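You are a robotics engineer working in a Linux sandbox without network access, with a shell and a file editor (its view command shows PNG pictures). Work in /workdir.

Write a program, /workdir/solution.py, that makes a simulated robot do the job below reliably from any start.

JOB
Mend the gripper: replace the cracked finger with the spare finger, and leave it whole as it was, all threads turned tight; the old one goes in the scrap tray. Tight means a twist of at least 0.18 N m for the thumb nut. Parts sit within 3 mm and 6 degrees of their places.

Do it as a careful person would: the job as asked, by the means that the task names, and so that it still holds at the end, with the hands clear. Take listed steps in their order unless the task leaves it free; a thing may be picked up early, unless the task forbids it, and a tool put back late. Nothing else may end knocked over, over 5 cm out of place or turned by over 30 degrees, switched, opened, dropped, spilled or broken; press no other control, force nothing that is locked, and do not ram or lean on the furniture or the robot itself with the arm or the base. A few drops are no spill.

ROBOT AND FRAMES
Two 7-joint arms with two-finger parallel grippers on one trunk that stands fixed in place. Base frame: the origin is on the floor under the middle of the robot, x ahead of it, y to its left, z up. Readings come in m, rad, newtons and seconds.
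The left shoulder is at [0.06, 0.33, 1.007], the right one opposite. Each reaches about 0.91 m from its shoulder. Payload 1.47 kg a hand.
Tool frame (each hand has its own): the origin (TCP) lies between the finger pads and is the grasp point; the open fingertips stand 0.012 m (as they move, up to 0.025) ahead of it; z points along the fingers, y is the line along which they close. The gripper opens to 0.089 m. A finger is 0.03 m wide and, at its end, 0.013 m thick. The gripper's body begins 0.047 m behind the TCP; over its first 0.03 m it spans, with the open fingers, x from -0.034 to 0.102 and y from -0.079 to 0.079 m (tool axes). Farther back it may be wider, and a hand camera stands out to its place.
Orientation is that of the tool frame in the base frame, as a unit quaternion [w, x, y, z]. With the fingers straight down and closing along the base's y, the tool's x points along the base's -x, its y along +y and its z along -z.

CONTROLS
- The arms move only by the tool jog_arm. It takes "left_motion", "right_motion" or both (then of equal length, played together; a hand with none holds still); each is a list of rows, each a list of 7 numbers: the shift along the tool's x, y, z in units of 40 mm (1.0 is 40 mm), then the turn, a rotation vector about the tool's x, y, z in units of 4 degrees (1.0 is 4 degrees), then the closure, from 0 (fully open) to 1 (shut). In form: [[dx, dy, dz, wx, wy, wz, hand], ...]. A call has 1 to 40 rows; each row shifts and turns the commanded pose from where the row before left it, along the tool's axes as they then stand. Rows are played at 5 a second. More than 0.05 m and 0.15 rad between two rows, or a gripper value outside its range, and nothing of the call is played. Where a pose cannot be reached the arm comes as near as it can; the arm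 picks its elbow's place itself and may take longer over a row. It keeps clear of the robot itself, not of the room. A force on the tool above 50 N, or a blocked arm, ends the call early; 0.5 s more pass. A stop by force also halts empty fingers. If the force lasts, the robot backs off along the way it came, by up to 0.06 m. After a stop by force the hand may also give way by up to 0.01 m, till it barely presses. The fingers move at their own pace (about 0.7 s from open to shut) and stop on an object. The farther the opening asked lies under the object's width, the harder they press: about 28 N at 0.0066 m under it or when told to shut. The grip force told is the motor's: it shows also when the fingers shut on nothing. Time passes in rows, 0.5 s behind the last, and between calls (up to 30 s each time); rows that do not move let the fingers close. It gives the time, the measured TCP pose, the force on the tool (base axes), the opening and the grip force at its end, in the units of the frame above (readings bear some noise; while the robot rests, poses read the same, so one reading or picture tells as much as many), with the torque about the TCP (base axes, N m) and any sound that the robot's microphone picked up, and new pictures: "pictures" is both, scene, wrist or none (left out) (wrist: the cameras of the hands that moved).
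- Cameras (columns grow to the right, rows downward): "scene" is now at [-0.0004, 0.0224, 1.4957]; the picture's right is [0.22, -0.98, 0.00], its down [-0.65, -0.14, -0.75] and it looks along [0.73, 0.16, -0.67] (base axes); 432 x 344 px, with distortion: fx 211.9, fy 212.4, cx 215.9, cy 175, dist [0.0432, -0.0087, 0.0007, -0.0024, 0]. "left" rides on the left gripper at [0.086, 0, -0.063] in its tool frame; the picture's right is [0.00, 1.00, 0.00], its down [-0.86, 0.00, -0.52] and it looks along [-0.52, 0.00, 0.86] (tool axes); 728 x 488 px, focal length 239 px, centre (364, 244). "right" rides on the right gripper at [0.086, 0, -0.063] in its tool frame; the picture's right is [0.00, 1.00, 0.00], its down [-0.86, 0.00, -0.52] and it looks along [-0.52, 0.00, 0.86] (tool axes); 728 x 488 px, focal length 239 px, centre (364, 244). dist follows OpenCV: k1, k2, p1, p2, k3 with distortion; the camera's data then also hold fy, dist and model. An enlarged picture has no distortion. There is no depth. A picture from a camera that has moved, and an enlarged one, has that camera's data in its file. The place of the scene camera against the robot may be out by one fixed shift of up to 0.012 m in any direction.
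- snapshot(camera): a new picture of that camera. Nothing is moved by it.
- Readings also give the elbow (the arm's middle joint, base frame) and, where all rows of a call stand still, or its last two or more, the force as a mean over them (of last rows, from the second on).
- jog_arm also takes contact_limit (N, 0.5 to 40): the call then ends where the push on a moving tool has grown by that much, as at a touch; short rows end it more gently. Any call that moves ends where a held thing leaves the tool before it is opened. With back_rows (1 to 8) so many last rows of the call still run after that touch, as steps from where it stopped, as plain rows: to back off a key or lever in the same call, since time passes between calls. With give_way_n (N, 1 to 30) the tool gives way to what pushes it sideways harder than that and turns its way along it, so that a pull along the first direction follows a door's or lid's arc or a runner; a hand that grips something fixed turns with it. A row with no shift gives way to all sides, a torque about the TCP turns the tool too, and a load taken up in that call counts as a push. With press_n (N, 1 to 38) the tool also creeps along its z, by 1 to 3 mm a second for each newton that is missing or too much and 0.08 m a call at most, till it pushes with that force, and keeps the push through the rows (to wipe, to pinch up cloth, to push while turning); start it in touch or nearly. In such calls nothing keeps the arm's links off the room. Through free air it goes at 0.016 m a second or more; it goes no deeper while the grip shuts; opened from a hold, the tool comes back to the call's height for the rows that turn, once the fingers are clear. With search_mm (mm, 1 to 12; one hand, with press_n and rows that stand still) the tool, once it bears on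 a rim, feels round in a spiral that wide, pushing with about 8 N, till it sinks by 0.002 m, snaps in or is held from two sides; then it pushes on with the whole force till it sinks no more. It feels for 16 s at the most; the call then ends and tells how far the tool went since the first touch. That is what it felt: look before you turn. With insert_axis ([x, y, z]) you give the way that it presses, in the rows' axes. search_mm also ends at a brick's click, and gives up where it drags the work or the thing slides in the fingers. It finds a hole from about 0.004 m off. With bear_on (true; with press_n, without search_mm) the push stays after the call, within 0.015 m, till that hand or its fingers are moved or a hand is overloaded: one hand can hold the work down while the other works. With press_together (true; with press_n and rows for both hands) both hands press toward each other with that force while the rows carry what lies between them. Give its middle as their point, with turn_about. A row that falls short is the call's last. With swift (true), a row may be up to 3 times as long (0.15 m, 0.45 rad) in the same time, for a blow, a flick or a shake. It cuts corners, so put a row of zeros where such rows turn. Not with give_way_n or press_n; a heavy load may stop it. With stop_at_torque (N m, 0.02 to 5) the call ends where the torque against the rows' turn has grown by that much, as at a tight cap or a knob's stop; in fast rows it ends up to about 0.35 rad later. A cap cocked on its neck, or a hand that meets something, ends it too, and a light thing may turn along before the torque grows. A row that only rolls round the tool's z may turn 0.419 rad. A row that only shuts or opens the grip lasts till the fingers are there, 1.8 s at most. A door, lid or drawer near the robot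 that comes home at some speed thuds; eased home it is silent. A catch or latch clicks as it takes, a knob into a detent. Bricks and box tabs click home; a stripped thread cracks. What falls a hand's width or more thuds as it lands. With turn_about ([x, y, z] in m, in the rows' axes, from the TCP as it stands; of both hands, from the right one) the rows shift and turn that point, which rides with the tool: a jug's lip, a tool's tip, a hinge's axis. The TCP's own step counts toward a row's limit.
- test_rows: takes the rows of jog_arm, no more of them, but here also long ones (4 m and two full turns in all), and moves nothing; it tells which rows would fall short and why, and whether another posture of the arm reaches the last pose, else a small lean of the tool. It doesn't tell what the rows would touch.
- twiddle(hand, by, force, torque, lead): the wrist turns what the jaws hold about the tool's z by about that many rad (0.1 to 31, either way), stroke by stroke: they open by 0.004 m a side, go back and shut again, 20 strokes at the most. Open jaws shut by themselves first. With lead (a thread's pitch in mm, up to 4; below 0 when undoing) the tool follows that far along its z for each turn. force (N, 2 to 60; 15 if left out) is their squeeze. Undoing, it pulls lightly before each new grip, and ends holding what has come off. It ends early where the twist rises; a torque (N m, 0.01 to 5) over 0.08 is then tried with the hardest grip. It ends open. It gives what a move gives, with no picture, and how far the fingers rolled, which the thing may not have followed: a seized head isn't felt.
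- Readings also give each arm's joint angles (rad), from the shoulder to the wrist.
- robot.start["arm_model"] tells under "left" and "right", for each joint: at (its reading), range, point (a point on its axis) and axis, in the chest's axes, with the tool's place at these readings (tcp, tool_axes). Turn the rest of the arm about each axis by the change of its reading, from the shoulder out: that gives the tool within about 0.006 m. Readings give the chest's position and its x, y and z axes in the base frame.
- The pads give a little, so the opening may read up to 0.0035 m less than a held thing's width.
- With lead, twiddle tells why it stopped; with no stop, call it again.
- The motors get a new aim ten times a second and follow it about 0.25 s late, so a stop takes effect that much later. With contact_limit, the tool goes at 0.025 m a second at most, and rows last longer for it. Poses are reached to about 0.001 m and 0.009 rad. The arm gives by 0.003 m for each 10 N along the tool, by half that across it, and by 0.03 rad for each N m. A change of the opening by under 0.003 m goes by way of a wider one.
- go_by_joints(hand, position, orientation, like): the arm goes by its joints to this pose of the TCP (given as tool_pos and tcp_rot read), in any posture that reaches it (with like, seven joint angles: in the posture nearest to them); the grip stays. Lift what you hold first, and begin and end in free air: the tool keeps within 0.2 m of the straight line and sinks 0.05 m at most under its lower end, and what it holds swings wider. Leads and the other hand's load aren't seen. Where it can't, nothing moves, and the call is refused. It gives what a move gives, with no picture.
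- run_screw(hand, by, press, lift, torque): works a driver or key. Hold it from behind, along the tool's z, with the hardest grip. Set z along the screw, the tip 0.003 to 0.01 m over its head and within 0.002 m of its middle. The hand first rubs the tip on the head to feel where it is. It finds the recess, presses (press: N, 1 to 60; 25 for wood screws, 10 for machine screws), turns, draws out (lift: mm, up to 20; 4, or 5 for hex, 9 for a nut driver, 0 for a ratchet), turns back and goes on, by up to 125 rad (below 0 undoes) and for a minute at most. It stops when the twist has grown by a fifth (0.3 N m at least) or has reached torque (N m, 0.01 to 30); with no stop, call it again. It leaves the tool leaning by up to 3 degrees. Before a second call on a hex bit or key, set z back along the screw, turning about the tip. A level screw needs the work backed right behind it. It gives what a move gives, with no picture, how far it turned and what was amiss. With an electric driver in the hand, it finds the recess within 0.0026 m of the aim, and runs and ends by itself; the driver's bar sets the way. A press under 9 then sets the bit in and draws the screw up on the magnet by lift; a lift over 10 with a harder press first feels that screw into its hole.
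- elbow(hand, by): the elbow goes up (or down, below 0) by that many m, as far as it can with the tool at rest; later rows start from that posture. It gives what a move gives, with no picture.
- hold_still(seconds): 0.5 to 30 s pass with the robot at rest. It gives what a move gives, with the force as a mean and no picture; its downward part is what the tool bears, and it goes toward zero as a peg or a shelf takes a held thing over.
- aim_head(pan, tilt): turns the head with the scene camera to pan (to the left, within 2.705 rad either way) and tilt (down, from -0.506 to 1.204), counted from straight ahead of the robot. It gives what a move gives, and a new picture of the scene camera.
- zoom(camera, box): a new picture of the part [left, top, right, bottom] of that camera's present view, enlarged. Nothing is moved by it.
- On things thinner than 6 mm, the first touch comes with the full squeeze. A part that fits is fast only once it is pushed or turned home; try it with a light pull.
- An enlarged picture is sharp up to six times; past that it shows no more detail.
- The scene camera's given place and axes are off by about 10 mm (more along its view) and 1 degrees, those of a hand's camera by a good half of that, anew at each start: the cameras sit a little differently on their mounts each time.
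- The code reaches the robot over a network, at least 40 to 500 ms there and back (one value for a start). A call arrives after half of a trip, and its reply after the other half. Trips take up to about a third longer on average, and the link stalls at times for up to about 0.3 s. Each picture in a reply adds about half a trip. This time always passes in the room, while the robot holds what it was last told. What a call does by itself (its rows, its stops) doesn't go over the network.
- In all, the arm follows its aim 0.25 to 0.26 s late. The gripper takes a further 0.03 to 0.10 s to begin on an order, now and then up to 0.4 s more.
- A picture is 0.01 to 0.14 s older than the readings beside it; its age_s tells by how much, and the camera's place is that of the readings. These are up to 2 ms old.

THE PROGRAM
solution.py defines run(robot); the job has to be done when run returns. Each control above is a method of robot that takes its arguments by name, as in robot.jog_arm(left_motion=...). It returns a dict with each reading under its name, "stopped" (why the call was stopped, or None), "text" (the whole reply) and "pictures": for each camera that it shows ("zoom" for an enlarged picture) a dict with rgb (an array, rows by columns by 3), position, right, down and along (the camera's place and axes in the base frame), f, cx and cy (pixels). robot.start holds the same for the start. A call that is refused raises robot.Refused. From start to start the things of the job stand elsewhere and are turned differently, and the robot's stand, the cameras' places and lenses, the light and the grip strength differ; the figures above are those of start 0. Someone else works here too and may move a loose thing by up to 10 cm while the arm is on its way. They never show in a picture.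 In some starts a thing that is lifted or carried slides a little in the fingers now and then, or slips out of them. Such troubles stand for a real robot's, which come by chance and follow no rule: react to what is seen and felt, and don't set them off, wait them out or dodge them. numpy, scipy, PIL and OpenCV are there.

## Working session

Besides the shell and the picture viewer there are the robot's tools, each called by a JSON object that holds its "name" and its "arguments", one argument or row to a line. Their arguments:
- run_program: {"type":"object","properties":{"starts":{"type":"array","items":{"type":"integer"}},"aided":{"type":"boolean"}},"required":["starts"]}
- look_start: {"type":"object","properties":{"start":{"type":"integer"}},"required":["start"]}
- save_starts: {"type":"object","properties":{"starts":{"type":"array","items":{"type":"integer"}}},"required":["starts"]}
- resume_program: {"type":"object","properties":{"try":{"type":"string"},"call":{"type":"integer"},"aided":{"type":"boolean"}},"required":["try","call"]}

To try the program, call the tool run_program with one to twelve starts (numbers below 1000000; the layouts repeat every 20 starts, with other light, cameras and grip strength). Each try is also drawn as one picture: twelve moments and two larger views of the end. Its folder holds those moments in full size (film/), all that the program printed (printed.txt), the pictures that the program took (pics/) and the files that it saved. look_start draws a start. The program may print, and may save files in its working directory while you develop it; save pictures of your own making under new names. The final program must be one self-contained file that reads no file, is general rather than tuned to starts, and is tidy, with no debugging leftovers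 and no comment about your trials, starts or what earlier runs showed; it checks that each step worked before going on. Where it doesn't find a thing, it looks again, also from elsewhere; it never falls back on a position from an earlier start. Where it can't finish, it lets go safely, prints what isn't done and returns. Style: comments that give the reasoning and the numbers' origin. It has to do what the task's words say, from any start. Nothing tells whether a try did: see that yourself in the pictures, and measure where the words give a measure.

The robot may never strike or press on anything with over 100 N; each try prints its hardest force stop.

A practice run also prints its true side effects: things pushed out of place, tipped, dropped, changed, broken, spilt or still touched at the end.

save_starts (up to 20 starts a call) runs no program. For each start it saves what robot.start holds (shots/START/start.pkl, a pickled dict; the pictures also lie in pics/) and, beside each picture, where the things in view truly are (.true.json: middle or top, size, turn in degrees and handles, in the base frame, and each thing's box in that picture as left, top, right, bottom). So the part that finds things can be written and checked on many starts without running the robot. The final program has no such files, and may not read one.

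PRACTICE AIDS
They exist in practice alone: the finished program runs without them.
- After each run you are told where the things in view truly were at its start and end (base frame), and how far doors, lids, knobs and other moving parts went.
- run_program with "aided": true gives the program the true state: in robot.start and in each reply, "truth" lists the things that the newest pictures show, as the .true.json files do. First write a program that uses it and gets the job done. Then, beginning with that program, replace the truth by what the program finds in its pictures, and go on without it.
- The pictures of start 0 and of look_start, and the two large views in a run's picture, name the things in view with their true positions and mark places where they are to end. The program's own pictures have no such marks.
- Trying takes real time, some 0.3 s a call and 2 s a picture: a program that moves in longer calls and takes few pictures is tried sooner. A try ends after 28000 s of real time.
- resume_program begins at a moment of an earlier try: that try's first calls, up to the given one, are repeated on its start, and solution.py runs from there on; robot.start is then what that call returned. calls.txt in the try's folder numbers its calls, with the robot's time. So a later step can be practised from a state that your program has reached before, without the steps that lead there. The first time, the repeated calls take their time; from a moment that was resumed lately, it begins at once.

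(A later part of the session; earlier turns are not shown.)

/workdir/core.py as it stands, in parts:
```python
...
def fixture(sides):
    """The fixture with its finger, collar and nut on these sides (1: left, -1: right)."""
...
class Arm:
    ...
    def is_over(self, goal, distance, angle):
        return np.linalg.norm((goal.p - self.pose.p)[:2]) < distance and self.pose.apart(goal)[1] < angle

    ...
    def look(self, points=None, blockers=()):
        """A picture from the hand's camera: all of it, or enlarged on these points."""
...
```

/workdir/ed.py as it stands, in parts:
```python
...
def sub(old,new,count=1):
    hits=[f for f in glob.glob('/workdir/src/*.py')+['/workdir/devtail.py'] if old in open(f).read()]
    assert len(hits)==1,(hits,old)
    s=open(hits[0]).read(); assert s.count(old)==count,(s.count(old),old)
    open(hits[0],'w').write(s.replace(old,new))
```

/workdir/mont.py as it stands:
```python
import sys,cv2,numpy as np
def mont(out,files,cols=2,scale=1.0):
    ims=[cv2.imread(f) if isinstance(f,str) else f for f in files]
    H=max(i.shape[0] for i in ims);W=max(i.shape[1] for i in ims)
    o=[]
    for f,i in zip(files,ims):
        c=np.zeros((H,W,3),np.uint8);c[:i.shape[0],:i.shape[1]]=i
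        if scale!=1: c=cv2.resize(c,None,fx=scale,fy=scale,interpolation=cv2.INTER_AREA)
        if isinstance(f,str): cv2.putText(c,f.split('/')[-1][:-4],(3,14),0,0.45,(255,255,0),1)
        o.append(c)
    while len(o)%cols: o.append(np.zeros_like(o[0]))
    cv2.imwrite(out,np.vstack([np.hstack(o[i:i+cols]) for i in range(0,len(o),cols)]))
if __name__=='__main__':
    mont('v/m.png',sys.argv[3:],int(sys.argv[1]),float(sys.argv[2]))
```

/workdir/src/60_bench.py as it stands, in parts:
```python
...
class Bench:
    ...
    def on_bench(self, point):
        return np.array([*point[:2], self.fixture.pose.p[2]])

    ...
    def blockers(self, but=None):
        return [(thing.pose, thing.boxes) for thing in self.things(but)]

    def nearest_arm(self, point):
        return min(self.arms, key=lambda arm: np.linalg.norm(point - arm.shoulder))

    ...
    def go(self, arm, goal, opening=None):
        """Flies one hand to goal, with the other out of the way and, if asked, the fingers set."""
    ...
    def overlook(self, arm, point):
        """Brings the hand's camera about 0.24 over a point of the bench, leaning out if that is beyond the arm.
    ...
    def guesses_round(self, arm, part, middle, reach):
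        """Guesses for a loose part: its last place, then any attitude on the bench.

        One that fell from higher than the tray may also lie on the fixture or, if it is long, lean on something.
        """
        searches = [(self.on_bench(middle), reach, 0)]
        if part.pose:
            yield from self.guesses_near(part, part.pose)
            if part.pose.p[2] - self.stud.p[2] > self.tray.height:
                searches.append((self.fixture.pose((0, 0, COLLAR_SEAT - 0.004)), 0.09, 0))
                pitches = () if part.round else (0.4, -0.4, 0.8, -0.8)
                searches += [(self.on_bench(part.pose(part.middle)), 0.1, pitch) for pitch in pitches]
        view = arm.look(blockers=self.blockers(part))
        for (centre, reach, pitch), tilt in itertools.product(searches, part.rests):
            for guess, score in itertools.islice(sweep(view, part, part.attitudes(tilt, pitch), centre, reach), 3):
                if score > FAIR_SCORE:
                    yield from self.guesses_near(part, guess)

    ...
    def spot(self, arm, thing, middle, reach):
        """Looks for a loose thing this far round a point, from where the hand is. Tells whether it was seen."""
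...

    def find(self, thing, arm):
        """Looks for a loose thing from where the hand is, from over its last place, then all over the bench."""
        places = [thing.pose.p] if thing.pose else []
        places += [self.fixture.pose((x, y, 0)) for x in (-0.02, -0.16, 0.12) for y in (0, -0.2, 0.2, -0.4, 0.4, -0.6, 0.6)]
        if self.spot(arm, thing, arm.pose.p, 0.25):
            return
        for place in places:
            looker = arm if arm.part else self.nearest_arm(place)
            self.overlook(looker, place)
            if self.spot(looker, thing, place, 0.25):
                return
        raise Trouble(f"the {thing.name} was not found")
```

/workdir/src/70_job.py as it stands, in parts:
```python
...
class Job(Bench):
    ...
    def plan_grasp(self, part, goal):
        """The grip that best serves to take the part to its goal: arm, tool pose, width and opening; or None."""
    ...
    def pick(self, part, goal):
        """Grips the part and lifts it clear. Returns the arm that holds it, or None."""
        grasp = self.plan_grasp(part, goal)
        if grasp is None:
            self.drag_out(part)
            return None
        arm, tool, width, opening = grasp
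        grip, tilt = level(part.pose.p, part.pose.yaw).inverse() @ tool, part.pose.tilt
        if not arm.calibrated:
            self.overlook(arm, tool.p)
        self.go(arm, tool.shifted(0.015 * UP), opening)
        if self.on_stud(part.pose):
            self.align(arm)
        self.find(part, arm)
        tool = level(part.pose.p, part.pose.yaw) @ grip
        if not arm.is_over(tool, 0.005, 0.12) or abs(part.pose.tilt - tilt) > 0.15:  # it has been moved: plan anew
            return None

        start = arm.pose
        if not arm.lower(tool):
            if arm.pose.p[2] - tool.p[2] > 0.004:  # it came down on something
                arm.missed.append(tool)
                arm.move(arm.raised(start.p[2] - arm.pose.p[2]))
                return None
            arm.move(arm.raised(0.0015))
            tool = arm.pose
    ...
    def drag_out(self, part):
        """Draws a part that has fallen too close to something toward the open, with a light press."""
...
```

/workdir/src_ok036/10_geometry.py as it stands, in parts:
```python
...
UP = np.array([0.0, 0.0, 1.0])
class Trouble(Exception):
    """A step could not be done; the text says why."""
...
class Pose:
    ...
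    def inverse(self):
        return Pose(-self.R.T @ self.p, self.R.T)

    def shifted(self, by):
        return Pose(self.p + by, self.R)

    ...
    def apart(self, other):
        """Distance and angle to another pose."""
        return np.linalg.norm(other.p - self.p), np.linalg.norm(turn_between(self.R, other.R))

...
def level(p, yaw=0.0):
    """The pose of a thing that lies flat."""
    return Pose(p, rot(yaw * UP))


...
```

```bash
cd /workdir && cat src/30_edges.py src/35_search.py
```

```text
# ---------------------------------------------------------------- pictures

# The share of an outline that lies on edges is about 0.9 for a true fit and under 0.45 for a chance one.
GOOD_FIT, SURE_FIT = 0.58, 0.72
FAIR_SCORE = 0.25  # of a sweep: a thing in plain view scores about twice this, clutter about half

class View:
    """A picture, the pose of its camera (axes: right, down, along) and the boxes that may hide things."""

    def __init__(self, picture, camera=None, blockers=()):
        self.camera = camera or Pose(picture["position"], np.column_stack([picture[k] for k in ("right", "down", "along")]))
        self.blockers = list(blockers)
        self.rgb = np.asarray(picture["rgb"], np.float32)
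        self.size = np.array(self.rgb.shape[1::-1])
        self.f, self.centre = float(picture["f"]), np.array([picture["cx"], picture["cy"]], float)
        if picture.get("dist") is not None:
            square = np.array([[self.f, 0, picture["cx"]], [0, self.f, picture["cy"]], [0, 0, 1]])
            lens = square + np.diag([0, picture.get("fy", self.f) - self.f, 0])
            self.rgb = cv2.undistort(self.rgb, lens, np.asarray(picture["dist"], float), None, square)

    def project(self, points):
        local = (np.asarray(points) - self.camera.p) @ self.camera.R
        depth = np.where(local[..., 2:] > 0.01, local[..., 2:], 1e-6)
        return self.centre + self.f * local[..., :2] / depth

    def scale(self, point):
        """Pixels per m at this point."""
        return self.f / max(0.02, (point - self.camera.p) @ self.camera.R[:, 2])

    def sample(self, pixels, image=None):
        """The picture's values at these pixels (whose middles lie at 0.5)."""
        image = self.rgb if image is None else image
        flat = np.clip(pixels.reshape(-1, pixels.shape[-2], 2) - 0.5, -9, 9999).astype(np.float32)
        values = cv2.remap(image, flat, None, cv2.INTER_LINEAR, borderMode=cv2.BORDER_REPLICATE)
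        return values.reshape(pixels.shape[:-1] + image.shape[2:])

    def shows(self, points):
        """Which points lie inside the picture and behind none of the blockers."""
        pixels = self.project(points)
        seen = np.all((pixels > 4) & (pixels < self.size - 4), axis=-1)
        for pose, boxes in self.blockers:
            eye = pose.inverse()(self.camera.p)
            ray = pose.inverse()(points) - eye
            ray = np.where(np.abs(ray) < 1e-9, 1e-9, ray)
            end = 1 - 0.008 / np.linalg.norm(ray, axis=-1)  # a box does not hide what lies on its surface
            for low, high in boxes:
                first, second = (low - eye) / ray, (high - eye) / ray
                near, far = np.minimum(first, second).max(axis=-1), np.maximum(first, second).min(axis=-1)
                seen &= np.maximum(near, 0) > np.minimum(far, end)
        return seen

    def frame(self, points):
        """The box to enlarge so that it holds these points; past six times there is no more detail."""
        pixels = np.clip(self.project(points), 0, self.size)
        low, high = pixels.min(axis=0), pixels.max(axis=0)
        half = self.size / 2 * np.clip(((high - low) / self.size).max(), 1 / 6, 0.98)
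        middle = np.clip((low + high) / 2, half, self.size - half)
        return [int(round(value)) for value in (*(middle - half), *(middle + half))]


def share_of(hits, visible, total):
    """The hits among what is visible; a thing that is over half hidden gains nothing by that."""
    return hits / np.maximum(visible, total / 2)


def edge_strength(slope):
    """Colour change per pixel, squashed to 0..1 so that faint and strong edges count alike (noise is about 1)."""
    size = np.linalg.norm(slope, axis=-1)
    return size / (size + 6.0)


def across(view, outline):
    """Where the samples lie in the picture, and the unit vectors across the edge there."""
    pixels = view.project(outline[..., 0, :])
    along = view.project(outline[..., 0, :] + 1e-4 * outline[..., 1, :]) - pixels
    along /= np.linalg.norm(along, axis=-1, keepdims=True) + 1e-12
    return pixels, along[..., ::-1] * (-1, 1)


def best_match(view, outline, pose, doubt):
    """Of a grid of poses within doubt of this one, the one that lays the outline on the most edges.

    doubt holds three shifts and three turns. The grid is 1 mm fine; one of over 12000 poses (a third
    of a second's work) is done in rounds, coarse first.
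    """
    eye = pose.inverse()(view.camera.p)
    shown = facing(outline, eye)
    shown = shown[view.shows(pose(shown[:, 0]))]
    if len(shown) < 10:
        return pose
    shown = shown[::max(1, len(shown) // 100)]
    lever = np.r_[1, 1, 1, [np.linalg.norm(np.cross(axis, shown[:, 0]), axis=1).mean() for axis in np.eye(3)]]
    gap = 0.001
    while np.prod(2 * np.floor(doubt * lever / gap) + 1) > 12000:
        gap *= 1.2
    ticks = [np.arange(-count, count + 1) * gap / arm for count, arm in zip(np.floor(doubt * lever / gap), lever)]
    shifts, turns = (np.array(list(itertools.product(*part))) for part in (ticks[:3], ticks[3:]))

    sigma = max(1.0, 0.6 * gap * view.scale(pose(shown[:, 0].mean(axis=0))))
    soft = cv2.GaussianBlur(view.rgb, (0, 0), sigma) * (sigma / 8)
    slopes = [cv2.Sobel(soft, -1, 1, 0), cv2.Sobel(soft, -1, 0, 1)]
    scores = []
    for turn in turns:
        turned = carried(shown, pose.nudged(np.r_[0, 0, 0, turn]))
        pixels = view.project(turned[:, 0] + (shifts @ pose.R.T)[:, None])
        normals = across(view, turned)[1]
        scores.append(edge_strength(sum(view.sample(pixels, slopes[k]) * normals[:, k:k + 1] for k in (0, 1))).mean(axis=1))
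    turn, shift = np.unravel_index(np.argmax(scores), (len(turns), len(shifts)))
    best = pose.nudged(np.r_[shifts[shift], turns[turn]])
    if gap == 0.001:
        return best
    return best_match(view, outline, best, np.minimum(doubt, gap / lever) * (doubt * lever >= 0.001))


def nearest_edges(view, pixels, normals, reach):
    """Across each sample, the sharpest edge within reach, nearer ones preferred: its offset and weight.

    Taking the broad slope off the fine one keeps soft shadows from passing for edges.
    """
    offsets = np.arange(-np.ceil(reach) - 10, np.ceil(reach) + 10.1, 0.5)
    middles = pixels[:, None] + offsets[:, None] * normals[:, None]
    profile = np.mean([view.sample(middles + side * normals[:, None, ::-1] * (1, -1)) for side in (-2, 0, 2)], axis=0)
    fine, broad = (2 * ndimage.gaussian_filter1d(profile, sigma, axis=1, order=1) for sigma in (1.8, 8))
    sharp = np.linalg.norm(fine, axis=-1) - np.linalg.norm(broad, axis=-1) > 1.3  # colour steps per pixel; noise has 1
    strength = edge_strength(fine)
    left, mid, right = strength[:, :-2], strength[:, 1:-1], strength[:, 2:]
    nearness = (1 - 0.6 * (offsets[1:-1] / reach) ** 2) * (np.abs(offsets[1:-1]) <= reach)
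    merit = mid * nearness * ((mid >= left) & (mid > right) & sharp[:, 1:-1])
    rows, peak = np.arange(len(pixels)), merit.argmax(axis=1)
    left, mid, right = left[rows, peak], mid[rows, peak], right[rows, peak]
    found = merit[rows, peak] > 0
    return offsets[peak + 1] + 0.25 * found * (right - left) / np.maximum(2 * mid - left - right, 1e-6), found * mid


def fit_outline(view, outline, pose, doubt):
    """Finds the outline within doubt of this pose and draws it onto the edges of the picture.

    Returns the pose and the share of the visible outline that lies within 0.25 mm of an edge. It is
    taken in the direction that fits worst, as any two parallel edges would fit most of a finger.
    """
    doubt = np.asarray(doubt, float)
    pose = best_match(view, outline, pose, doubt)
    free = np.flatnonzero(doubt)
    prior = np.diag((2 / doubt[free]) ** 2)
    step = np.zeros(6)
    for span in (0.0015, 0.001, 0.0007, 0.0005):  # how far off an edge is sought: at first a little over the grid
        now = pose.nudged(step)
        shown = facing(outline, now.inverse()(view.camera.p))
        part = shown[view.shows(now(shown[:, 0]))]
        if len(part) < 0.2 * len(shown):
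            return now, 0.0
        pixels, normals = across(view, carried(part, now))
        scale = view.scale(now(part[:, 0].mean(axis=0)))
        reach, tolerance = max(2.0, span * scale), max(0.6, 0.00025 * scale)
        error, strength = nearest_edges(view, pixels, normals, reach)

        # Robust least squares in the free dimensions, with the doubt as a prior.
        slopes = np.column_stack([
            ((view.project(pose.nudged(step + 1e-5 * np.eye(6)[k])(part[:, 0])) - pixels) * normals).sum(axis=1) / 1e-5
            for k in free])
        change = np.zeros(len(free))
        for width in np.geomspace(reach, 0.6 * tolerance, 8):
            weighted = slopes.T * strength / (1 + ((error - slopes @ change) / width) ** 2) ** 2 / tolerance ** 2
            change = np.linalg.solve(weighted @ slopes + prior, weighted @ error - prior @ step[free])
        step[free] += change
    hits = (strength > 0) & (np.abs(error - slopes @ change) < tolerance)
    weights = (normals @ spokes(16)[:8, :2].T) ** 2 + 0.1
    worst = (hits @ weights / weights.sum(axis=0)).min()
    return pose.nudged(step), share_of(worst * len(part), len(part), len(shown))


# Ranges of hue (degrees), saturation and brightness, set wide round the colours of the things.
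# The first two hardly change with the light.
COLOURS = {"red": ((-25, 8), (0.35, 1), (0, 2)),
           "orange": ((9, 32), (0.35, 1), (0, 2)),
           "brass": ((30, 64), (0.35, 1), (0, 2)),
           "blue": ((195, 245), (0.35, 1), (0, 2)),
           "beige": ((22, 64), (0.06, 0.35), (0.15, 2)),
           "grey": ((-30, 330), (0, 0.4), (0.15, 2)),
           "black": ((-30, 330), (0, 1), (0, 0.33))}


def has_colour(rgb, colour):
    hsv = cv2.cvtColor(rgb / np.float32(255), cv2.COLOR_RGB2HSV)
    hsv[..., 0] = (hsv[..., 0] + 30) % 360 - 30
    low, high = np.transpose(COLOURS[colour])
    return np.all((hsv >= low) & (hsv <= high), axis=-1)


def colour_fit(view, spots, pose):
    """The share of these spots that show their colour."""
    points = pose([point for _, point in spots])
    rgb, seen = view.sample(view.project(points)[None]), view.shows(points)
    hits = [has_colour(rgb, colour)[0, k] for k, (colour, _) in enumerate(spots)]
    return share_of((seen & hits).sum(), seen.sum(), len(spots))


def sweep(view, thing, attitudes, centre, reach, cell=0.0015):
    """Slides the thing, in each of these attitudes, over the level square that reaches this far round centre.

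    The picture is redrawn as seen from above, once for each height at which the thing has edges.
    A pose scores by the edges that run the outline's way, times the share of spots with the right
    colour. Yields the best poses, each 0.02 or more from the last ones, with their scores from 0 to 1.
    """
    rim = int(np.hypot(*attitudes[0](thing.outline[:, 0])[:, :2].T).max() / cell) + 2
    count = 2 * round(reach / cell) + 1
    ticks = (np.arange(count + 2 * rim) - rim - count // 2) * cell
    plane = np.stack(np.meshgrid(ticks, ticks, [0.0], indexing="ij"), axis=-1)[:, :, 0] + centre
    soft = cv2.GaussianBlur(view.rgb, (0, 0), max(0.5, 0.4 * cell * view.scale(centre)))
    eye = view.camera.p - centre

    @functools.lru_cache(maxsize=None)
    def layer(floor):
        points = plane + floor * 2 * cell * UP
        seen = cv2.resize(view.shows(points[::3, ::3]).astype(np.float32), plane.shape[:2])
        rgb = view.sample(view.project(points), soft)
        return rgb, cv2.Sobel(rgb, -1, 0, 1) / 8, cv2.Sobel(rgb, -1, 1, 0) / 8, seen

    @functools.lru_cache(maxsize=None)
    def edges(floor, eighth):
        _, slope_x, slope_y, seen = layer(floor)
        cos, sin = np.float32(np.cos(eighth * np.pi / 8)), np.float32(np.sin(eighth * np.pi / 8))
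        crosswise, lengthwise = (np.linalg.norm(slope, axis=-1)
                                 for slope in (cos * slope_y - sin * slope_x, cos * slope_x + sin * slope_y))
        return cv2.blur(edge_strength(np.maximum(crosswise - 2 * lengthwise, 0)[..., None]) * seen, (2, 2))

    @functools.lru_cache(maxsize=None)
    def colours(floor, colour):
        rgb, _, _, seen = layer(floor)
        return cv2.dilate(has_colour(rgb, colour).astype(np.float32), np.ones((3, 3))) * seen

    def share(maps, points, kinds):
        """For every place of the thing, the mean of these maps at its points."""
        hits, visible = np.zeros((2, count, count), np.float32)
        for (i, j, floor), kind in zip(np.round(points / (cell, cell, 2 * cell)).astype(int) + (rim, rim, 0), kinds):
            hits += maps(floor, kind)[i:i + count, j:j + count]
            visible += layer(floor)[3][i:i + count, j:j + count]
        return hits / np.sqrt(len(points) * np.maximum(visible, len(points) / 2) + 1e-6)  # what is hidden counts half

    best, which = np.zeros((count, count), np.float32), np.zeros((count, count), int)
    for index, attitude in enumerate(attitudes):
        scores = share(colours, attitude([point for _, point in thing.spots]), [colour for colour, _ in thing.spots])
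        if scores.max() < 0.3:
            continue
        outline = facing(thing.edges(attitude), eye)
        outline = outline[::max(1, len(outline) // 60)]
        x, y, _ = (outline[:, 1] - np.outer(outline[:, 1, 2], eye / eye[2])).T  # directions as they look from above
        eighths = np.round(np.arctan2(y, x) * 8 / np.pi).astype(int) % 8
        lengthwise = np.abs(np.cos(np.arctan2(y, x) - attitude.yaw)) > 0.8
        for group in (lengthwise, ~lengthwise):
            scores *= np.sqrt(share(edges, outline[group, 0], eighths[group]).clip(0))
        which[scores > best] = index
        best = np.maximum(best, scores)
    while True:
        i, j = np.unravel_index(best.argmax(), best.shape)
        yield attitudes[which[i, j]].shifted(plane[i + rim, j + rim]), float(best[i, j])
        cv2.circle(best, (int(j), int(i)), round(0.02 / cell), 0, -1)
```

```bash
cd /workdir && python3 mont.py 3 0.6 runs/038_start3010/fit122.jpg runs/038_start3010/fit129.jpg runs/038_start3010/fit250b.jpg runs/038_start3010/fit257.jpg runs/038_start3010/fit290c.jpg runs/038_start3010/pics/136_right.png; cat devtail.py | head -150; ls runs/038_start3010 | grep -E "fit26|fit27" | grep jpg
```

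```text
# ======== development logging
import time as _time, traceback as _tb
np.set_printoptions(precision=1, suppress=True, linewidth=220)
_LOG = []; _N = [0]; _T = [0.0]; _J = [None]; _Z = [0]; _TRUTH = [None]
def _log(*a):
    with open('log.txt', 'a') as f: f.write(f'[{_N[0]:3d} {_T[0]:6.1f}] ' + ' '.join(str(x) for x in a) + '\n')
def _P(p):
    if p is None: return 'None'
    j = _J[0]
    if j and j.side: p = j.stud.inverse() @ p
    return f'{p.p*1e3} y{np.degrees(p.yaw):.1f} t{np.degrees(p.tilt):.1f}'
class _Robot:
    def __init__(s, r):
        s._r = r; s.start = r.start; s.Refused = r.Refused
        if 'left' not in r.start['pictures'] or 'right' not in r.start['pictures']:
            s.start = dict(r.hold_still(seconds=0.5)); s.start['pictures'] = {k: r.snapshot(camera=k)['pictures'][k] for k in ('left', 'right', 'scene')}
    def __getattr__(s, name):
        def call(**kw):
            r = getattr(s._r, name)(**kw); _N[0] += 1; _T[0] = r.get('time_s', _T[0])
            _Z[0] += name == 'zoom'
            if r.get('truth'): _TRUTH[0] = r['truth']
            if name in ('jog_arm', 'twiddle', 'go_by_joints', 'elbow'):
                side = kw.get('hand') or ('left' if 'left_motion' in kw else 'right')
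                w, x, y, z = r[side + '_tcp_rot']; P = Pose(r[side + '_tool_pos'], Rotation.from_quat([x, y, z, w]).as_matrix())
                o = {k: (len(v) if 'motion' in k else v) for k, v in kw.items() if k not in ('pictures', 'hand', 'insert_axis', 'position', 'orientation', 'like')}
                ex = [l for l in r['text'].split('\n') if not l.startswith(('left_', 'right_', 'chest', 'head', 'time', 'stopped', 'left joints', 'right joints'))]
                _log(' ', name[:3], side[0], *[f'{k[:2]}={v:.3g}' for k, v in o.items()], _P(P), 'F', np.round(r[side + '_force']).astype(int),
                     'w', round(r[side + '_width'] * 1e3, 1), 'q', np.array(r[side + '_joint angles']), (r['stopped'] or '').replace('the force on the tool changed by as much as was asked','TOUCH')[:150].split('; the commanded')[0], *ex)
            return r
        return call
def _wrap(cls, name, show=None):
    f = getattr(cls, name)
    def g(s, *a, **k):
        nm = [getattr(x, 'name', getattr(x, 'side', x if isinstance(x, (str, float)) else '')) for x in a]
        if show is None: _log('>', name, *nm)
        r = f(s, *a, **k)
        if show: _log('=', name, *nm, show(s, a, r))
        return r
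    setattr(cls, name, g)
for _n in ('pick', 'place', 'deliver', 'bring', 'find', 'recover', 'drag_out', 'unscrew', 'tighten'): _wrap(Job, _n)
_wrap(Job, 'nut_rise', lambda s, a, r: r and round(r * 1e3, 2))
_wrap(Job, 'plan_grasp', lambda s, a, r: f'{r[0].side} {_P(r[1])} open {r[3]:.3f}' if r else 'None')
_wrap(Arm, 'wiggle_down')
_move = Arm.move
def _m(s, *goals, **k):
    ok = _move(s, *goals, **k); d, a = s.pose.apart(goals[-1])
    if ok and (d > 0.0045 or a > 0.04): _log('= OFF', (s.pose.p - goals[-1].p) * 1e3, round(a, 3))
    return ok
Arm.move = _m
_wrap(Job, 'inspect', lambda s, a, r: f'{r} {a[0].hold.p*1e3} pitch {np.degrees(np.arctan2(a[0].hold.R[0,2],-a[0].hold.R[2,2])):.1f}')
_wrap(Arm, 'calibrate', lambda s, a, r: f'{s.side} {s.calibrated} {s.mount.p*1e3}')
_fit = fit_outline; _SH = []; _K = [0, 0]
import pickle as _pk
def fit_outline(view, outline, pose, doubt):
    p, sh = _fit(view, outline, pose, doubt); _SH.append(f'{sh:.2f}')
    _K[:] = [_N[0], _K[1] + 1 if _K[0] == _N[0] else 0]; tag = f'fit{_N[0]:03d}' + ('', 'b', 'c', 'd', 'e')[min(_K[1], 4)]
    im = view.rgb.clip(0, 255).astype(np.uint8)[..., ::-1].copy(); pts = facing(carried(outline, p), view.camera.p)[:, 0]
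    for q, ok in zip(view.project(pts), view.shows(pts)):
        if abs(q).max() < 5000: cv2.circle(im, (int(q[0] * 4 - 2), int(q[1] * 4 - 2)), 5, (0, 255, 0) if ok else (255, 0, 255), -1, shift=2)
    cv2.putText(im, f'{sh:.2f}', (660, 20), 0, 0.6, (0, 0, 255), 2)
    cv2.imwrite(tag + '.jpg', im, [1, 80])
    _pk.dump(dict(cam=(view.camera.p, view.camera.R), f=view.f, c=view.centre, blockers=[(q.p, q.R, b) for q, b in view.blockers], guess=(pose.p, pose.R),
                  outline=outline.astype(np.float32), z=_Z[0], doubt=doubt), open(tag + '.pkl', 'wb'))
    return p, sh
def _shown(s, a, r):
    t = ' '.join(_SH[-14:]); del _SH[:]; return f'{t} {_P(r)}'
_wrap(Bench, 'measure', _shown)
_wrap(Bench, 'spot_tray', _shown)
_sweep = sweep; _DUMP = True
def sweep(view, thing, *a):
    if _DUMP and not getattr(view, 'dumped', 0):
        view.dumped = 1
        _pk.dump(dict(cam=(view.camera.p, view.camera.R), f=view.f, c=view.centre, blockers=[(q.p, q.R, b) for q, b in view.blockers], name=thing.name, centre=a[1], reach=a[2],
                      png=cv2.imencode('.png', view.rgb.clip(0, 255).astype(np.uint8))[1]), open(f'sweep{_N[0]:03d}.pkl', 'wb'))
    for p, sc in _sweep(view, thing, *a):
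        _SH.append(f's{sc:.2f}'); yield p, sc
_init = Job.__init__
def _i(s, r): _init(s, r); _J[0] = s
Job.__init__ = _i
_run = run
def run(robot):
    try: _run(_Robot(robot))
    except Exception: _log(_tb.format_exc()); print(_tb.format_exc()[-600:])
    if _J[0] and _J[0].side: _log('stud', _J[0].stud.p * 1e3, np.degrees(_J[0].stud.yaw))
fit263.jpg
fit263b.jpg
fit263c.jpg
fit265.jpg
fit265b.jpg
fit266.jpg
fit266b.jpg
fit266c.jpg
fit267.jpg
fit267b.jpg
fit267c.jpg
fit271.jpg
fit271b.jpg
fit271c.jpg
fit273.jpg
fit273b.jpg
fit275.jpg
fit275b.jpg
fit277.jpg
fit277b.jpg
fit278.jpg
fit278b.jpg
fit278c.jpg
fit279.jpg
fit279b.jpg
fit279c.jpg
```

View /workdir/v/m.png

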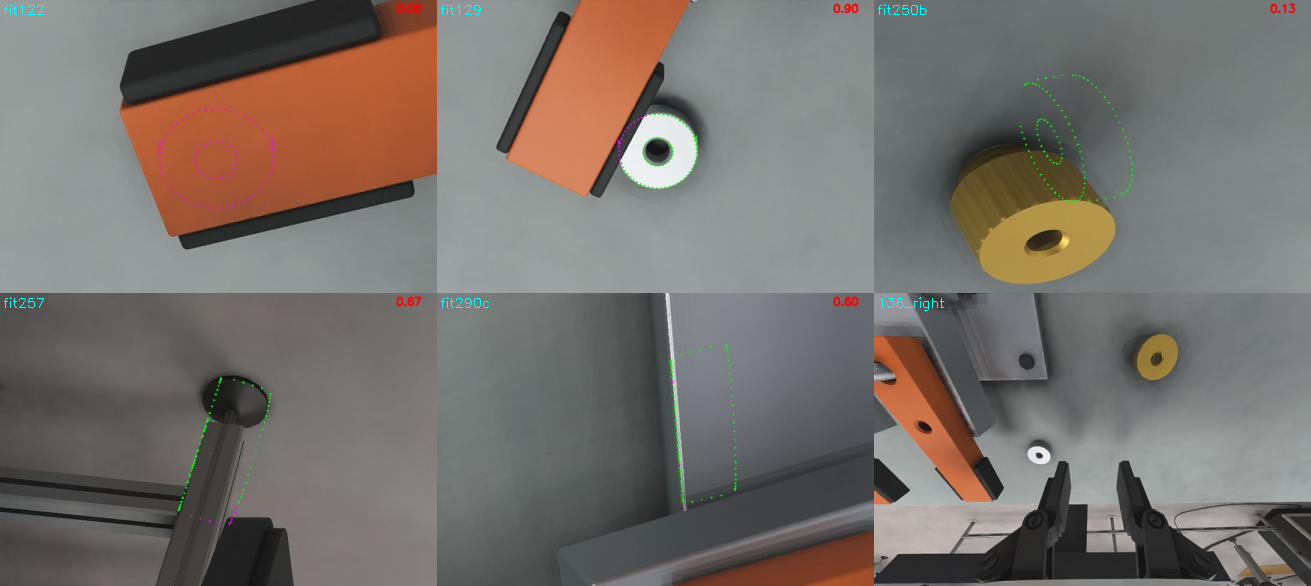

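```bash
cd /workdir && sed -n 1,250p src/20_shapes.py; grep -l "collar .* t\(8[0-9]\|9[0-9]\)\.[0-9]$" runs/0[23]*/log.txt
```

```text
# ---------------------------------------------------------------- shapes
# The sizes are those of the gripper on the bench and of its parts, measured in pictures.
# An outline is a list of edge samples. Each is four vectors: its place, its direction, and two
# normals that must both face the camera for the edge to show (zeros: it always shows).

ALWAYS = np.zeros(3)


def edge(points, directions, first=ALWAYS, second=ALWAYS):
    return np.stack(np.broadcast_arrays(points, directions, first, second), axis=1)


def crease(points, directions, first, second):
    """An edge between two faces with these normals: it shows when either of them does."""
    return np.vstack([edge(points, directions, first), edge(points, directions, -first, second)])


def line(start, end, gap):
    """Points and direction of a straight edge."""
    span = np.subtract(end, start)
    return np.linspace(start, end, max(2, round(np.linalg.norm(span) / gap))), unit(span)


def spokes(count, first=0.0):
    angle = (np.arange(count) + first) * 2 * np.pi / count
    return np.column_stack([np.cos(angle), np.sin(angle), np.zeros(count)])


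def circle(centre, radius, count):
    """Points and directions of a level circle."""
    return centre + radius * spokes(count), np.cross(UP, spokes(count))


def oblong(centre, half_x, half_y, corner, gap):
    """The four sides of a level rectangle, without its corners."""
    sides = []
    for sign in (-1, 1):
        sides += [edge(*line((corner - half_x, sign * half_y, 0), (half_x - corner, sign * half_y, 0), gap)),
                  edge(*line((sign * half_x, corner - half_y, 0), (sign * half_x, half_y - corner, 0), gap))]
    return carried(np.vstack(sides), Pose(centre))


def drum(radius, low, high):
    """The edges of an upright cylinder: the middles of its chamfered rims, and the flanks where it turns from view."""
    edges = [crease(*circle(z * UP, radius - 0.00035, 56), face, spokes(56)) for z, face in ((low, -UP), (high, UP))]
    for z, side in itertools.product(np.arange(low + 0.0015, high - 0.001, 0.0015), (-0.5, 0.5)):
        edges.append(edge(z * UP + radius * spokes(36), UP, spokes(36, side), -spokes(36, -side)))
    return np.vstack(edges)


def block(corners, gaps):
    """The edges of a box; gaps is their samples' spacing along x, y and z (None: those do not show)."""
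    axes, edges = np.eye(3), []
    for k, i, j in ((0, 2, 1), (1, 2, 0), (2, 1, 0)):
        for a, b in itertools.product((0, 1), (0, 1)) if gaps[k] else ():
            ends = corners + np.outer((0.002, -0.002), axes[k])
            ends[:, i], ends[:, j] = corners[a, i], corners[b, j]
            edges.append(crease(*line(*ends, gaps[k]), (2 * a - 1) * axes[i], (2 * b - 1) * axes[j]))
    return np.vstack(edges)


def carried(outline, pose):
    outline = outline @ pose.R.T
    outline[:, 0] += pose.p
    return outline


def facing(outline, eye):
    """The samples of an outline that its own body does not hide from this point."""
    return outline[np.all(np.einsum("nkj,nj->nk", outline[:, 2:], eye - outline[:, 0]) >= 0, axis=1)]


def box(x, y, z):
    """A box from three ranges, as its lowest and its highest corner."""
    return np.sort([x, y, z]).T


def lattice(corners, gap):
    """Points that fill a box."""
    ticks = [np.linspace(low, high, 1 + int(np.ceil((high - low) / gap))) for low, high in corners.T]
    return np.stack(np.meshgrid(*ticks), axis=-1).reshape(-1, 3)


class Thing:
    """A thing's form in its own frame (origin on its underside, z up) and where it was last seen.

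    spots are points that show its colour, boxes the room it takes. grips are the points at which
    it may be gripped, each with its width there. rests are the tilts about x at which it can lie.
    """

    def __init__(self, name, outline, spots, boxes, grips=(), rests=(0.0,), is_round=False):
        self.name, self.outline, self.spots, self.boxes = name, outline, spots, boxes
        self.grips, self.rests, self.round = grips, rests, is_round
        self.height = max(corners[1, 2] for corners in boxes)
        self.body = outline[:, 0] if is_round else np.vstack([lattice(corners, 0.005) for corners in boxes])
        self.middle = (self.body.min(axis=0) + self.body.max(axis=0)) / 2
        self.pose = None

    def lying(self, R, point=np.zeros(3)):
        """The pose with these axes in which its middle is over the point and it touches that height."""
        x, y, _ = R @ self.middle
        return Pose(point - (x, y, (self.body @ R[2]).min()), R)

    def edges(self, pose):
        """Its outline at this pose, less the edges along the ground: they drown in its shadow."""
        outline = carried(self.outline, pose)
        return outline[outline[:, 0, 2] > pose(self.body)[:, 2].min() + 0.0015]

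    def attitudes(self, tilt, pitch=0.0):
        """All turns about the vertical at this tilt and pitch, so close that its ends move by 3 mm."""
        count = 1 if self.round and abs(np.sin(tilt)) < 0.1 else round(np.pi * np.ptp(self.body[:, 0]) / 0.003)
        R = rot((0, pitch, 0)) @ rot((tilt, 0, 0))
        return [self.lying(rot(yaw * UP) @ R) for yaw in np.arange(count) * 2 * np.pi / count]

    def settled(self, R):
        """The axes that it comes to rest with when let go with these."""
        up = R[2]
        side = unit(up * (self.round, 1, 0) + (0, 1e-9, 0))
        rest = max((np.sin(tilt) * side + np.cos(tilt) * UP for tilt in self.rests), key=lambda rest: rest @ up)
        return R @ rot(swing(rest, up))


def holes(x, radius, height, count):
    """The chamfers at both ends of a hole through a part."""
    return [edge(*circle((x, 0, z), radius, count), face) for z, face in ((0, -UP), (height, UP))]


def ring(name, colour, radius, low, high, rests, hub=()):
    outline = np.vstack([drum(radius, low, high), *holes(0, 0.00415, high, 24), *hub])
    middle = (low + high) / 2 * UP
    spots = [(colour, point) for point in middle + 0.009 * spokes(8)]
    return Thing(name, outline, spots, [box((-radius, radius), (-radius, radius), (0, high))],
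                 grips=[(middle, 2 * radius)], rests=rests, is_round=True)


def collar():
    return ring("collar", "grey", 0.01135, 0, 0.008, rests=(0, np.pi / 2))


def thumb_nut():
    """A knurled head on a hub. It can lie upright, on its head, on its side, or on both rims."""
    hub = [edge(*circle(np.zeros(3), 0.0081, 36), -UP)]
    return ring("thumb nut", "brass", 0.013, 0.006, 0.018, rests=(0, np.pi, np.pi / 2, 0.93), hub=hub)


def finger(name, colour):
    """A finger: the origin lies under the stud's hole, the padded tip at -x. Its two faces are alike.

    The first grip is close to its centre of mass, clear of the stud and of the black pads.
    """
    outline = [block(box((-0.0848, 0.0119), (-0.0099, 0.0099), (0.0002, 0.0118)), (0.003, 0.001, 0.001)),
               block(box((-0.083, -0.053), (-0.0129, 0.0129), (0.001, 0.011)), (0.003, None, None)),
               *holes(0, 0.0043, 0.012, 20), *(carried(hole, Pose(0.001 * UP)) for hole in holes(-0.024, 0.00285, 0.01, 16))]
    for y in (-0.0129, 0.0129):  # where a pad ends shows only on a finger that lies on its side
        outline.append(edge(*line((-0.053, y, 0.002), (-0.053, y, 0.01), 0.001), (0, y, 0.013), (0, y, -0.013)))
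    spots = [(colour, (x, 0, 0.006)) for x in (0.007, -0.009, -0.015, -0.034, -0.042, -0.05, -0.065, -0.077)]
    spots += [("black", (x, y, 0.009)) for x in (-0.06, -0.076) for y in (-0.0117, 0.0117)]
    boxes = [box((-0.052, 0.012), (-0.01, 0.01), (0, 0.012)), box((-0.085, -0.052), (-0.013, 0.013), (0, 0.012))]
    grips = [(np.array([x, 0, 0.006]), width) for x, width in ((-0.029, 0.020), (-0.068, 0.026), (-0.003, 0.020))]
    return Thing(name, np.vstack(outline), spots, boxes, grips, rests=(0, np.pi / 2))


def tray():
    """The scrap tray: the origin lies under its middle, the long sides run along x."""
    spots = [("red", (x, y, 0.016)) for x in (-0.06, -0.02, 0.02, 0.06) for y in (-0.04, 0, 0.04)]
    boxes = [box((-0.075, 0.075), (-0.055, 0.055), (0, 0.004))]
    for sign in (-1, 1):
        boxes += [box((sign * 0.069, sign * 0.075), (-0.055, 0.055), (0, 0.028)),
                  box((-0.075, 0.075), (sign * 0.049, sign * 0.055), (0, 0.028))]
    return Thing("scrap tray", oblong((0, 0, 0.0275), 0.074, 0.054, 0.012, 0.005), spots, boxes)


# The gripper to be mended is called the fixture here, to tell it from the robot's own. Its origin
# lies on the bench midway between the two studs; x points from its fingers to its body.
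STUD_Y = 0.036
FINGER_SEAT, COLLAR_SEAT, NUT_SEAT = 0.048, 0.060, 0.068  # the undersides of the parts on a stud
STUD_TOP = 0.076
THREAD = 0.006  # the nut's travel from tight to free
PITCH = 0.001   # M6


def fixture(sides):
    """The fixture with its finger, collar and nut on these sides (1: left, -1: right)."""
    outline = [oblong((0.06, 0, 0.0562), 0.0101, 0.0251, 0.001, 0.002)]  # the white label
    spots = []
    boxes = [box((-0.012, 0.132), (-0.085, 0.085), (0, 0.0075)),  # plate
             box((0.013, 0.03), (-0.056, 0.056), (0, 0.042)),     # rail
             box((0.03, 0.087), (-0.06, 0.06), (0, 0.056)),       # body
             box((0.087, 0.132), (-0.028, 0.028), (0, 0.066))]    # flange
    for sign in (-1, 1):
        y = sign * STUD_Y
        outline += [edge(*circle((0.073, sign * 0.045, 0.0706), 0.005, 16)),  # air fitting
                    edge(*circle((0, sign * 0.073, 0.01), 0.005, 12)),        # screw
                    edge(*line((-0.008, sign * 0.085, 0.0075), (0.06, sign * 0.085, 0.0075), 0.006)),
                    edge(*line((-0.012, sign * 0.06, 0.0075), (-0.012, sign * 0.082, 0.0075), 0.004))]
        spots.append(("blue", (0.073, sign * 0.045, 0.0706)))
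        boxes += [box((0.068, 0.078), (sign * 0.04, sign * 0.05), (0, 0.0706)),
                  box((-0.038, 0.03), (y - 0.0115, y + 0.0115), (0, FINGER_SEAT)),  # carrier
                  box((-0.003, 0.003), (y - 0.003, y + 0.003), (0, STUD_TOP))]
        if sign in sides:
            nut, bar = thumb_nut(), finger("", "")
            nut_top, bar_top = (facing(part.outline, 100 * UP) for part in (nut, bar))
            bar_top = bar_top[(bar_top[:, 0, 0] < -0.018) & (bar_top[:, 0, 2] > 0.01)]  # what the nut leaves free
            outline += [carried(nut_top[nut_top[:, 0, 2] > 0.017], Pose((0, y, NUT_SEAT))),
                        carried(bar_top[::2], Pose((0, y, FINGER_SEAT)))]
            spots += [("brass", point) for point in (0, y, NUT_SEAT + nut.height) + 0.008 * spokes(4)]
            boxes += [corners + (0, y, FINGER_SEAT) for corners in bar.boxes]
            boxes.append(box((-0.013, 0.013), (y - 0.013, y + 0.013), (COLLAR_SEAT, NUT_SEAT + nut.height)))
    return Thing("gripper", np.vstack(outline), spots, boxes)


# The robot's own hand, in its tool frame: from its description and, for the details, its camera's pictures.
WIDEST = 0.0889
PALM = box((-0.04, 0.04), (-0.05, 0.05), (-0.15, -0.047))


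def tip_reach(opening):
    """How far the fingertips stand ahead of the TCP: they swing forward as they close."""
    return 0.025 - 0.0125 * np.clip((opening - 0.03) / 0.059, 0, 1) ** 2


def finger_boxes(opening):
    """The two fingers, each thin at its tip and wider at its links."""
    tip, half = tip_reach(opening), opening / 2
    return [box((-x, x), (sign * half, sign * (half + thick)), (tip - back, tip - front))
            for x, thick, front, back in ((0.016, 0.013, 0, 0.04), (0.018, 0.025, 0.037, 0.05), (0.02, 0.037, 0.047, 0.1))
            for sign in (-1, 1)]


@functools.lru_cache(maxsize=None)
def hand_body(opening):
    """Points of the fingers, the palm, the camera and the wrist."""
    camera = box((0.04, 0.104), (-0.026, 0.026), (-0.09, -0.047))
    wrist = box((-0.11, 0.06), (-0.06, 0.06), (-0.3, -0.19))
    return np.vstack([*(lattice(corners, 0.006) for corners in finger_boxes(opening)),
                      lattice(PALM, 0.012), lattice(camera, 0.012), lattice(wrist, 0.03)])


def pad_outline():
    """Edges of the fully open fingers that the hand's camera sees."""
    edges = []
    for sign in (-1, 1):
        inner, outer = sign * 0.0444, sign * 0.05155
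        edges += [line((-0.010, inner, 0.01097), (0.011, inner, 0.01097), 0.001),
                  line((-0.0141, inner, -0.022), (-0.0141, inner, 0.007), 0.001),
                  line((0.016, outer, -0.002), (0.016, outer, 0.010), 0.0006),
                  line((0.016, sign * 0.0479, 0.01019), (0.016, sign * 0.0514, 0.01019), 0.0005)]
    return np.vstack([edge(*piece) for piece in edges])
runs/027_start2/log.txt
runs/027_start8/log.txt
runs/033_start113/log.txt
runs/038_start3010/log.txt
```

```bash
cd /workdir && for r in 027_start2 027_start8 033_start113; do echo $r; grep -n "collar" runs/$r/log.txt | grep -B3 -A4 "collar .* t\(8[0-9]\|9[0-9]\)\.[0-9]$" | cut -c1-190 | head -24; done; cat exp_drop.py | head -60
```

```text
027_start2
137:[107  378.4] DROP collar [  3.3 -27.6  82. ] y6.3 t0.4
140:[109  381.9] > recover collar left
145:[112  386.7] > find collar left
146:[119  386.7] = measure left collar  0.05 s0.45 0.17 0.24 s0.31 0.03 0.00 s0.26 0.14 0.22 s0.49 0.49 0.49 0.74 [-178.2  -36.4   23.5] y-178.2 t89.7
147:[119  386.7] > bring collar on the bench
148:[119  386.7] > pick collar on the bench
149:[119  386.7] = plan_grasp collar on the bench right [-178.8  -18.5   41.6] y91.9 t168.5 open 0.039
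152:[121  406.7] > find collar right
153:[129  406.7] = measure right collar  0.28 s0.22 s0.30 0.20 0.20 0.25 s0.30 0.01 0.01 0.02 s0.27 0.10 0.09 0.12 None
156:[138  418.4] = measure right collar  0.15 s0.25 s0.37 0.45 0.43 0.53 s0.30 0.14 0.11 0.36 s0.28 0.56 0.56 0.44 None
159:[148  429.6] = measure right collar  0.18 0.00 s0.37 0.13 0.15 0.09 s0.33 0.16 0.16 0.20 s0.32 0.50 0.50 0.62 [-184.5   92.5    9.3] y176.5 t90.1
160:[148  429.6] > pick collar on the bench
161:[148  429.6] = plan_grasp collar on the bench right [-183.4  110.3   27.5] y86.6 t168.5 open 0.039
163:[149  442.8] > find collar right
164:[154  442.8] = measure right collar  s0.20 s0.19 s0.31 0.11 0.11 0.05 s0.27 0.02 0.02 0.02 s0.26 0.17 0.15 0.10 None
168:[164  460.3] = measure left collar  0.18 s0.20 s0.30 0.32 0.30 0.21 s0.27 0.26 0.19 0.21 s0.26 0.08 0.08 0.15 None
172:[174  480.5] = measure right collar  0.42 0.00 s0.31 0.26 0.26 0.53 s0.30 0.21 0.21 0.24 s0.28 0.18 0.18 0.27 None
175:[179  492.6] = measure right collar  0.02 0.02 0.02 s0.40 0.18 0.15 s0.19 s0.19 s0.31 0.80 [  2.9 -15.6  11.4] y-177.8 t90.0
176:[179  492.6] > pick collar on the bench
177:[179  492.6] = plan_grasp collar on the bench None
178:[179  492.6] > drag_out collar
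179:[179  492.6] RESULT FAIL the collar lies where no hand can get at it [  2.9 -15.6  11.4] y-177.8 t90.0
216:[209  561.0] = measure right collar  0.17 0.19 0.22 s0.26 0.26 0.00 s0.16 s0.15 s0.29 0.31 0.30 0.30 s0.24 s0.24 None
259:[242  621.8] = measure right collar  0.00 0.00 0.00 s0.15 s0.13 s0.11 s0.17 s0.17 s0.15 None
027_start8
122:[ 91  337.3] DROP collar [26.2 15.2 85.3] y-8.0 t0.4
125:[ 93  339.8] > recover collar right
129:[ 96  343.5] > find collar right
130:[112  343.5] = measure right collar  s0.31 0.24 0.53 s0.42 0.38 0.34 0.54 s0.40 0.22 0.21 0.44 s0.38 0.35 0.38 [-179.3   52.4   11.4] y171.5 t90.0
131:[112  343.5] > bring collar on the bench
132:[112  343.5] > pick collar on the bench
133:[112  343.5] = plan_grasp collar on the bench right [-176.7   70.1   29.5] y81.5 t168.5 open 0.039
136:[114  358.4] > find collar right
033_start113
379:[290  755.6] DROP collar [-10.  -24.9  84.7] y-3.6 t0.4
382:[292  758.6] > recover collar right
386:[295  762.8] > find collar right
387:[313  762.8] = measure right collar  0.29 0.39 s0.33 0.27 0.34 0.53 s0.33 0.27 0.31 0.33 s0.33 0.24 0.22 0.39 [-231.2  -80.    11.3] y7.8 t90.0
388:[313  762.8] > bring collar on the bench
389:[313  762.8] > pick collar on the bench
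390:[313  762.8] = plan_grasp collar on the bench right [-228.7  -97.7   29.5] y-82.2 t168.5 open 0.039
393:[315  782.8] > find collar right
394:[320  782.8] = measure right collar  s0.23 s0.22 s0.31 0.44 0.54 0.51 s0.29 0.63 0.51 0.65 s0.28 0.02 0.02 0.02 [-202.    87.2   11.4] y-96.7 t90.0
395:[320  782.8] > pick collar on the bench
396:[320  782.8] = plan_grasp collar on the bench left [-214.2   88.6   30.9] y-6.7 t157.1 open 0.039
401:[323  799.8] > find collar left
402:[328  799.8] = measure left collar  s0.19 s0.18 s0.34 0.15 0.15 0.42 s0.32 0.41 0.54 0.46 s0.26 0.14 0.13 0.22 None
--
435:[386  900.6] = measure right collar  s0.21 s0.20 s0.36 0.32 0.30 0.25 s0.31 0.09 0.12 0.27 s0.27 0.20 0.20 0.45 None
438:[393  909.5] = measure right collar  s0.24 s0.22 s0.31 0.23 0.21 0.24 s0.30 0.08 0.13 0.25 s0.29 0.14 0.14 0.15 None
443:[402  925.1] = measure left collar  s0.23 s0.21 s0.35 0.12 0.08 0.50 s0.35 0.13 0.08 0.27 s0.31 0.13 0.13 0.34 None
448:[410  940.4] = measure right collar  0.00 s0.25 s0.22 s0.21 s0.32 0.00 0.00 0.00 s0.26 0.10 0.15 0.29 s0.25 0.75 [ -99.4 -619.9   11.4] y-95.7 t90.1
449:[410  940.4] > pick collar on the bench
450:[410  940.4] = plan_grasp collar on the bench right [-111.6 -618.7   30.9] y-5.7 t157.1 open 0.039
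452:[411  949.2] > find collar right
453:[416  949.2] = measure right collar  s0.24 s0.19 s0.32 0.31 0.21 0.39 s0.32 0.34 0.46 0.26 s0.31 0.21 0.26 0.18 None
--
462:[440  981.0] = measure right collar  s0.22 s0.19 s0.41 0.40 0.31 0.51 s0.39 0.22 0.20 0.33 s0.30 0.14 0.17 0.14 None

# injected drops: the fingers open for a moment at a chance row while a part is carried
_rng = [None]; _drops = {}; _play = Arm.play
def _p(s, rows, **k):
    if _rng[0] is None: _rng[0] = np.random.default_rng(int(abs(s.mount.p[0]) * 1e7) + SEED)
    part = s.part
    if part and len(rows) > 3 and _drops.get(part.name, 0) < 2 and sum(_drops.values()) < 4 and _rng[0].random() < (0.04 if k else 0.3):
        n = int(_rng[0].integers(1, len(rows)))
        if not _play(s, rows[:n], **k): return False
        _drops[part.name] = _drops.get(part.name, 0) + 1
        _log('DROP', part.name, _P(s.pose @ s.hold))
        s.robot.jog_arm(**{s.side + '_motion': [[0] * 6 + [1 - (s.opening + 0.012) / WIDEST]] * 2}, pictures='none')
        return _play(s, [[0] * 6 + [1.0]] * 3)
    return _play(s, rows, **k)
Arm.play = _p
SEED = 1
```

```bash
cd /workdir && rm -rf src_ok037 && cp -r src src_ok037 && cat ed.py && python3 - <<'EOF'
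from ed import sub
sub('src/60_bench.py', '''        One that fell from higher than the tray may also lie on the fixture or, if it is long, lean on something.
        """
        searches = [(self.on_bench(middle), reach, 0)]
''', '''        One that fell from higher than the tray may also lie on the fixture or, if it is long, lean on something.
        """
        searches, rests = [(self.on_bench(middle), reach, 0)], part.rests
''')
sub('src/60_bench.py', '''                searches += [(self.on_bench(part.pose(part.middle)), 0.1, pitch) for pitch in pitches]
        view = arm.look(blockers=self.blockers(part))
        for (centre, reach, pitch), tilt in itertools.product(searches, part.rests):
''', '''                searches += [(self.on_bench(part.pose(part.middle)), 0.1, pitch) for pitch in pitches]
            elif part is self.collar and part.pose.tilt < 0.5:
                rests = (0,)  # only a fall could set it on its edge, where it looks like any grey bar
        view = arm.look(blockers=self.blockers(part))
        for (centre, reach, pitch), tilt in itertools.product(searches, rests):
''')
sub('src/60_bench.py', '''    def find(self, thing, arm):
        """Looks for a loose thing from where the hand is, from over its last place, then all over the bench."""
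        places = [thing.pose.p] if thing.pose else []
        places += [self.fixture.pose((x, y, 0)) for x in (-0.02, -0.16, 0.12) for y in (0, -0.2, 0.2, -0.4, 0.4, -0.6, 0.6)]
        if self.spot(arm, thing, arm.pose.p, 0.25):
            return
        for place in places:
            looker = arm if arm.part else self.nearest_arm(place)
            self.overlook(looker, place)
            if self.spot(looker, thing, place, 0.25):
                return
        raise Trouble(f"the {thing.name} was not found")''', '''    def spot_from_above(self, thing, place):
        """Looks for a loose thing from over this place; a hand that holds something is not sent away for that."""
        arm = next((arm for arm in self.arms if arm.part), self.nearest_arm(place))
        self.overlook(arm, place)
        return self.spot(arm, thing, place, 0.25)

    def find(self, thing, arm):
        """Looks for a loose thing from where the hand is, from over its last place, then all over the bench.

        Tells whether the first look was enough.
        """
        if self.spot(arm, thing, arm.pose.p, 0.25):
            return True
        places = [thing.pose.p] if thing.pose else []
        places += [self.fixture.pose((x, y, 0)) for x in (-0.02, -0.16, 0.12) for y in (0, -0.2, 0.2, -0.4, 0.4, -0.6, 0.6)]
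        if any(self.spot_from_above(thing, place) for place in places):
            return False
        raise Trouble(f"the {thing.name} was not found")''')
sub('src/70_job.py', '''        grasp = self.plan_grasp(part, goal)
        if grasp is None:
            self.drag_out(part)
            return None
        arm, tool, width, opening = grasp
        grip, tilt = level(part.pose.p, part.pose.yaw).inverse() @ tool, part.pose.tilt
''', '''        grasp = self.plan_grasp(part, goal)
        if grasp is None and self.spot_from_above(part, part.pose.p):
            grasp = self.plan_grasp(part, goal)
        if grasp is None:
            self.drag_out(part)
            return None
        arm, tool, width, opening = grasp
        last, grip = part.pose, level(part.pose.p, part.pose.yaw).inverse() @ tool
''')
sub('src/70_job.py', '''        self.find(part, arm)
        tool = level(part.pose.p, part.pose.yaw) @ grip
        if not arm.is_over(tool, 0.005, 0.12) or abs(part.pose.tilt - tilt) > 0.15:  # it has been moved: plan anew
            return None
''', '''        if not self.find(part, arm) and part.pose.apart(last)[0] < 0.005:  # only hidden from the gripping side
            self.go(arm, tool.shifted(0.015 * UP), opening)
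        tool = level(part.pose.p, part.pose.yaw) @ grip
        if not arm.is_over(tool, 0.005, 0.12) or abs(part.pose.tilt - last.tilt) > 0.15:  # it has been moved: plan anew
            return None
''')
EOF
grep -n "def tilt" -A6 src/10_geometry.py; ./build.sh; sed -n 1,3p runs/038_start3010/calls.txt; grep -n "" runs/038_start3010/calls.txt | sed -n 110,124p
```

```text
import glob
def sub(old,new,count=1):
    hits=[f for f in glob.glob('/workdir/src/*.py')+['/workdir/devtail.py'] if old in open(f).read()]
    assert len(hits)==1,(hits,old)
    s=open(hits[0]).read(); assert s.count(old)==count,(s.count(old),old)
    open(hits[0],'w').write(s.replace(old,new))
92:    def tilt(self):
93-        """How far z is from pointing up: 0 for a part that lies upright."""
94-        return float(np.arccos(np.clip(self.R[2, 2], -1, 1)))
95-
96-    @property
97-    def slant(self):
98-        """How far z is from pointing down: 0 for a hand with its fingers straight down."""
1610 core.py
1 0.1 s zoom
2 0.5 s zoom
3 0.6 s zoom
110:110 336.1 s zoom
111:111 336.2 s zoom
112:112 337.5 s jog_arm
113:113 338.4 s jog_arm
114:114 338.4 s zoom
115:115 338.6 s zoom
116:116 339.8 s jog_arm
117:117 341.9 s jog_arm
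118:118 342.0 s zoom
119:119 342.3 s snapshot
120:120 342.6 s zoom
121:121 346.1 s jog_arm
122:122 346.1 s zoom
123:123 346.2 s snapshot
124:124 346.6 s zoomTraceback (most recent call last):
  File "<stdin>", line 2, in <module>
  File "/workdir/ed.py", line 4, in sub
    assert len(hits)==1,(hits,old)
           ^^^^^^^^^^^^
AssertionError: ([], 'src/60_bench.py')
```

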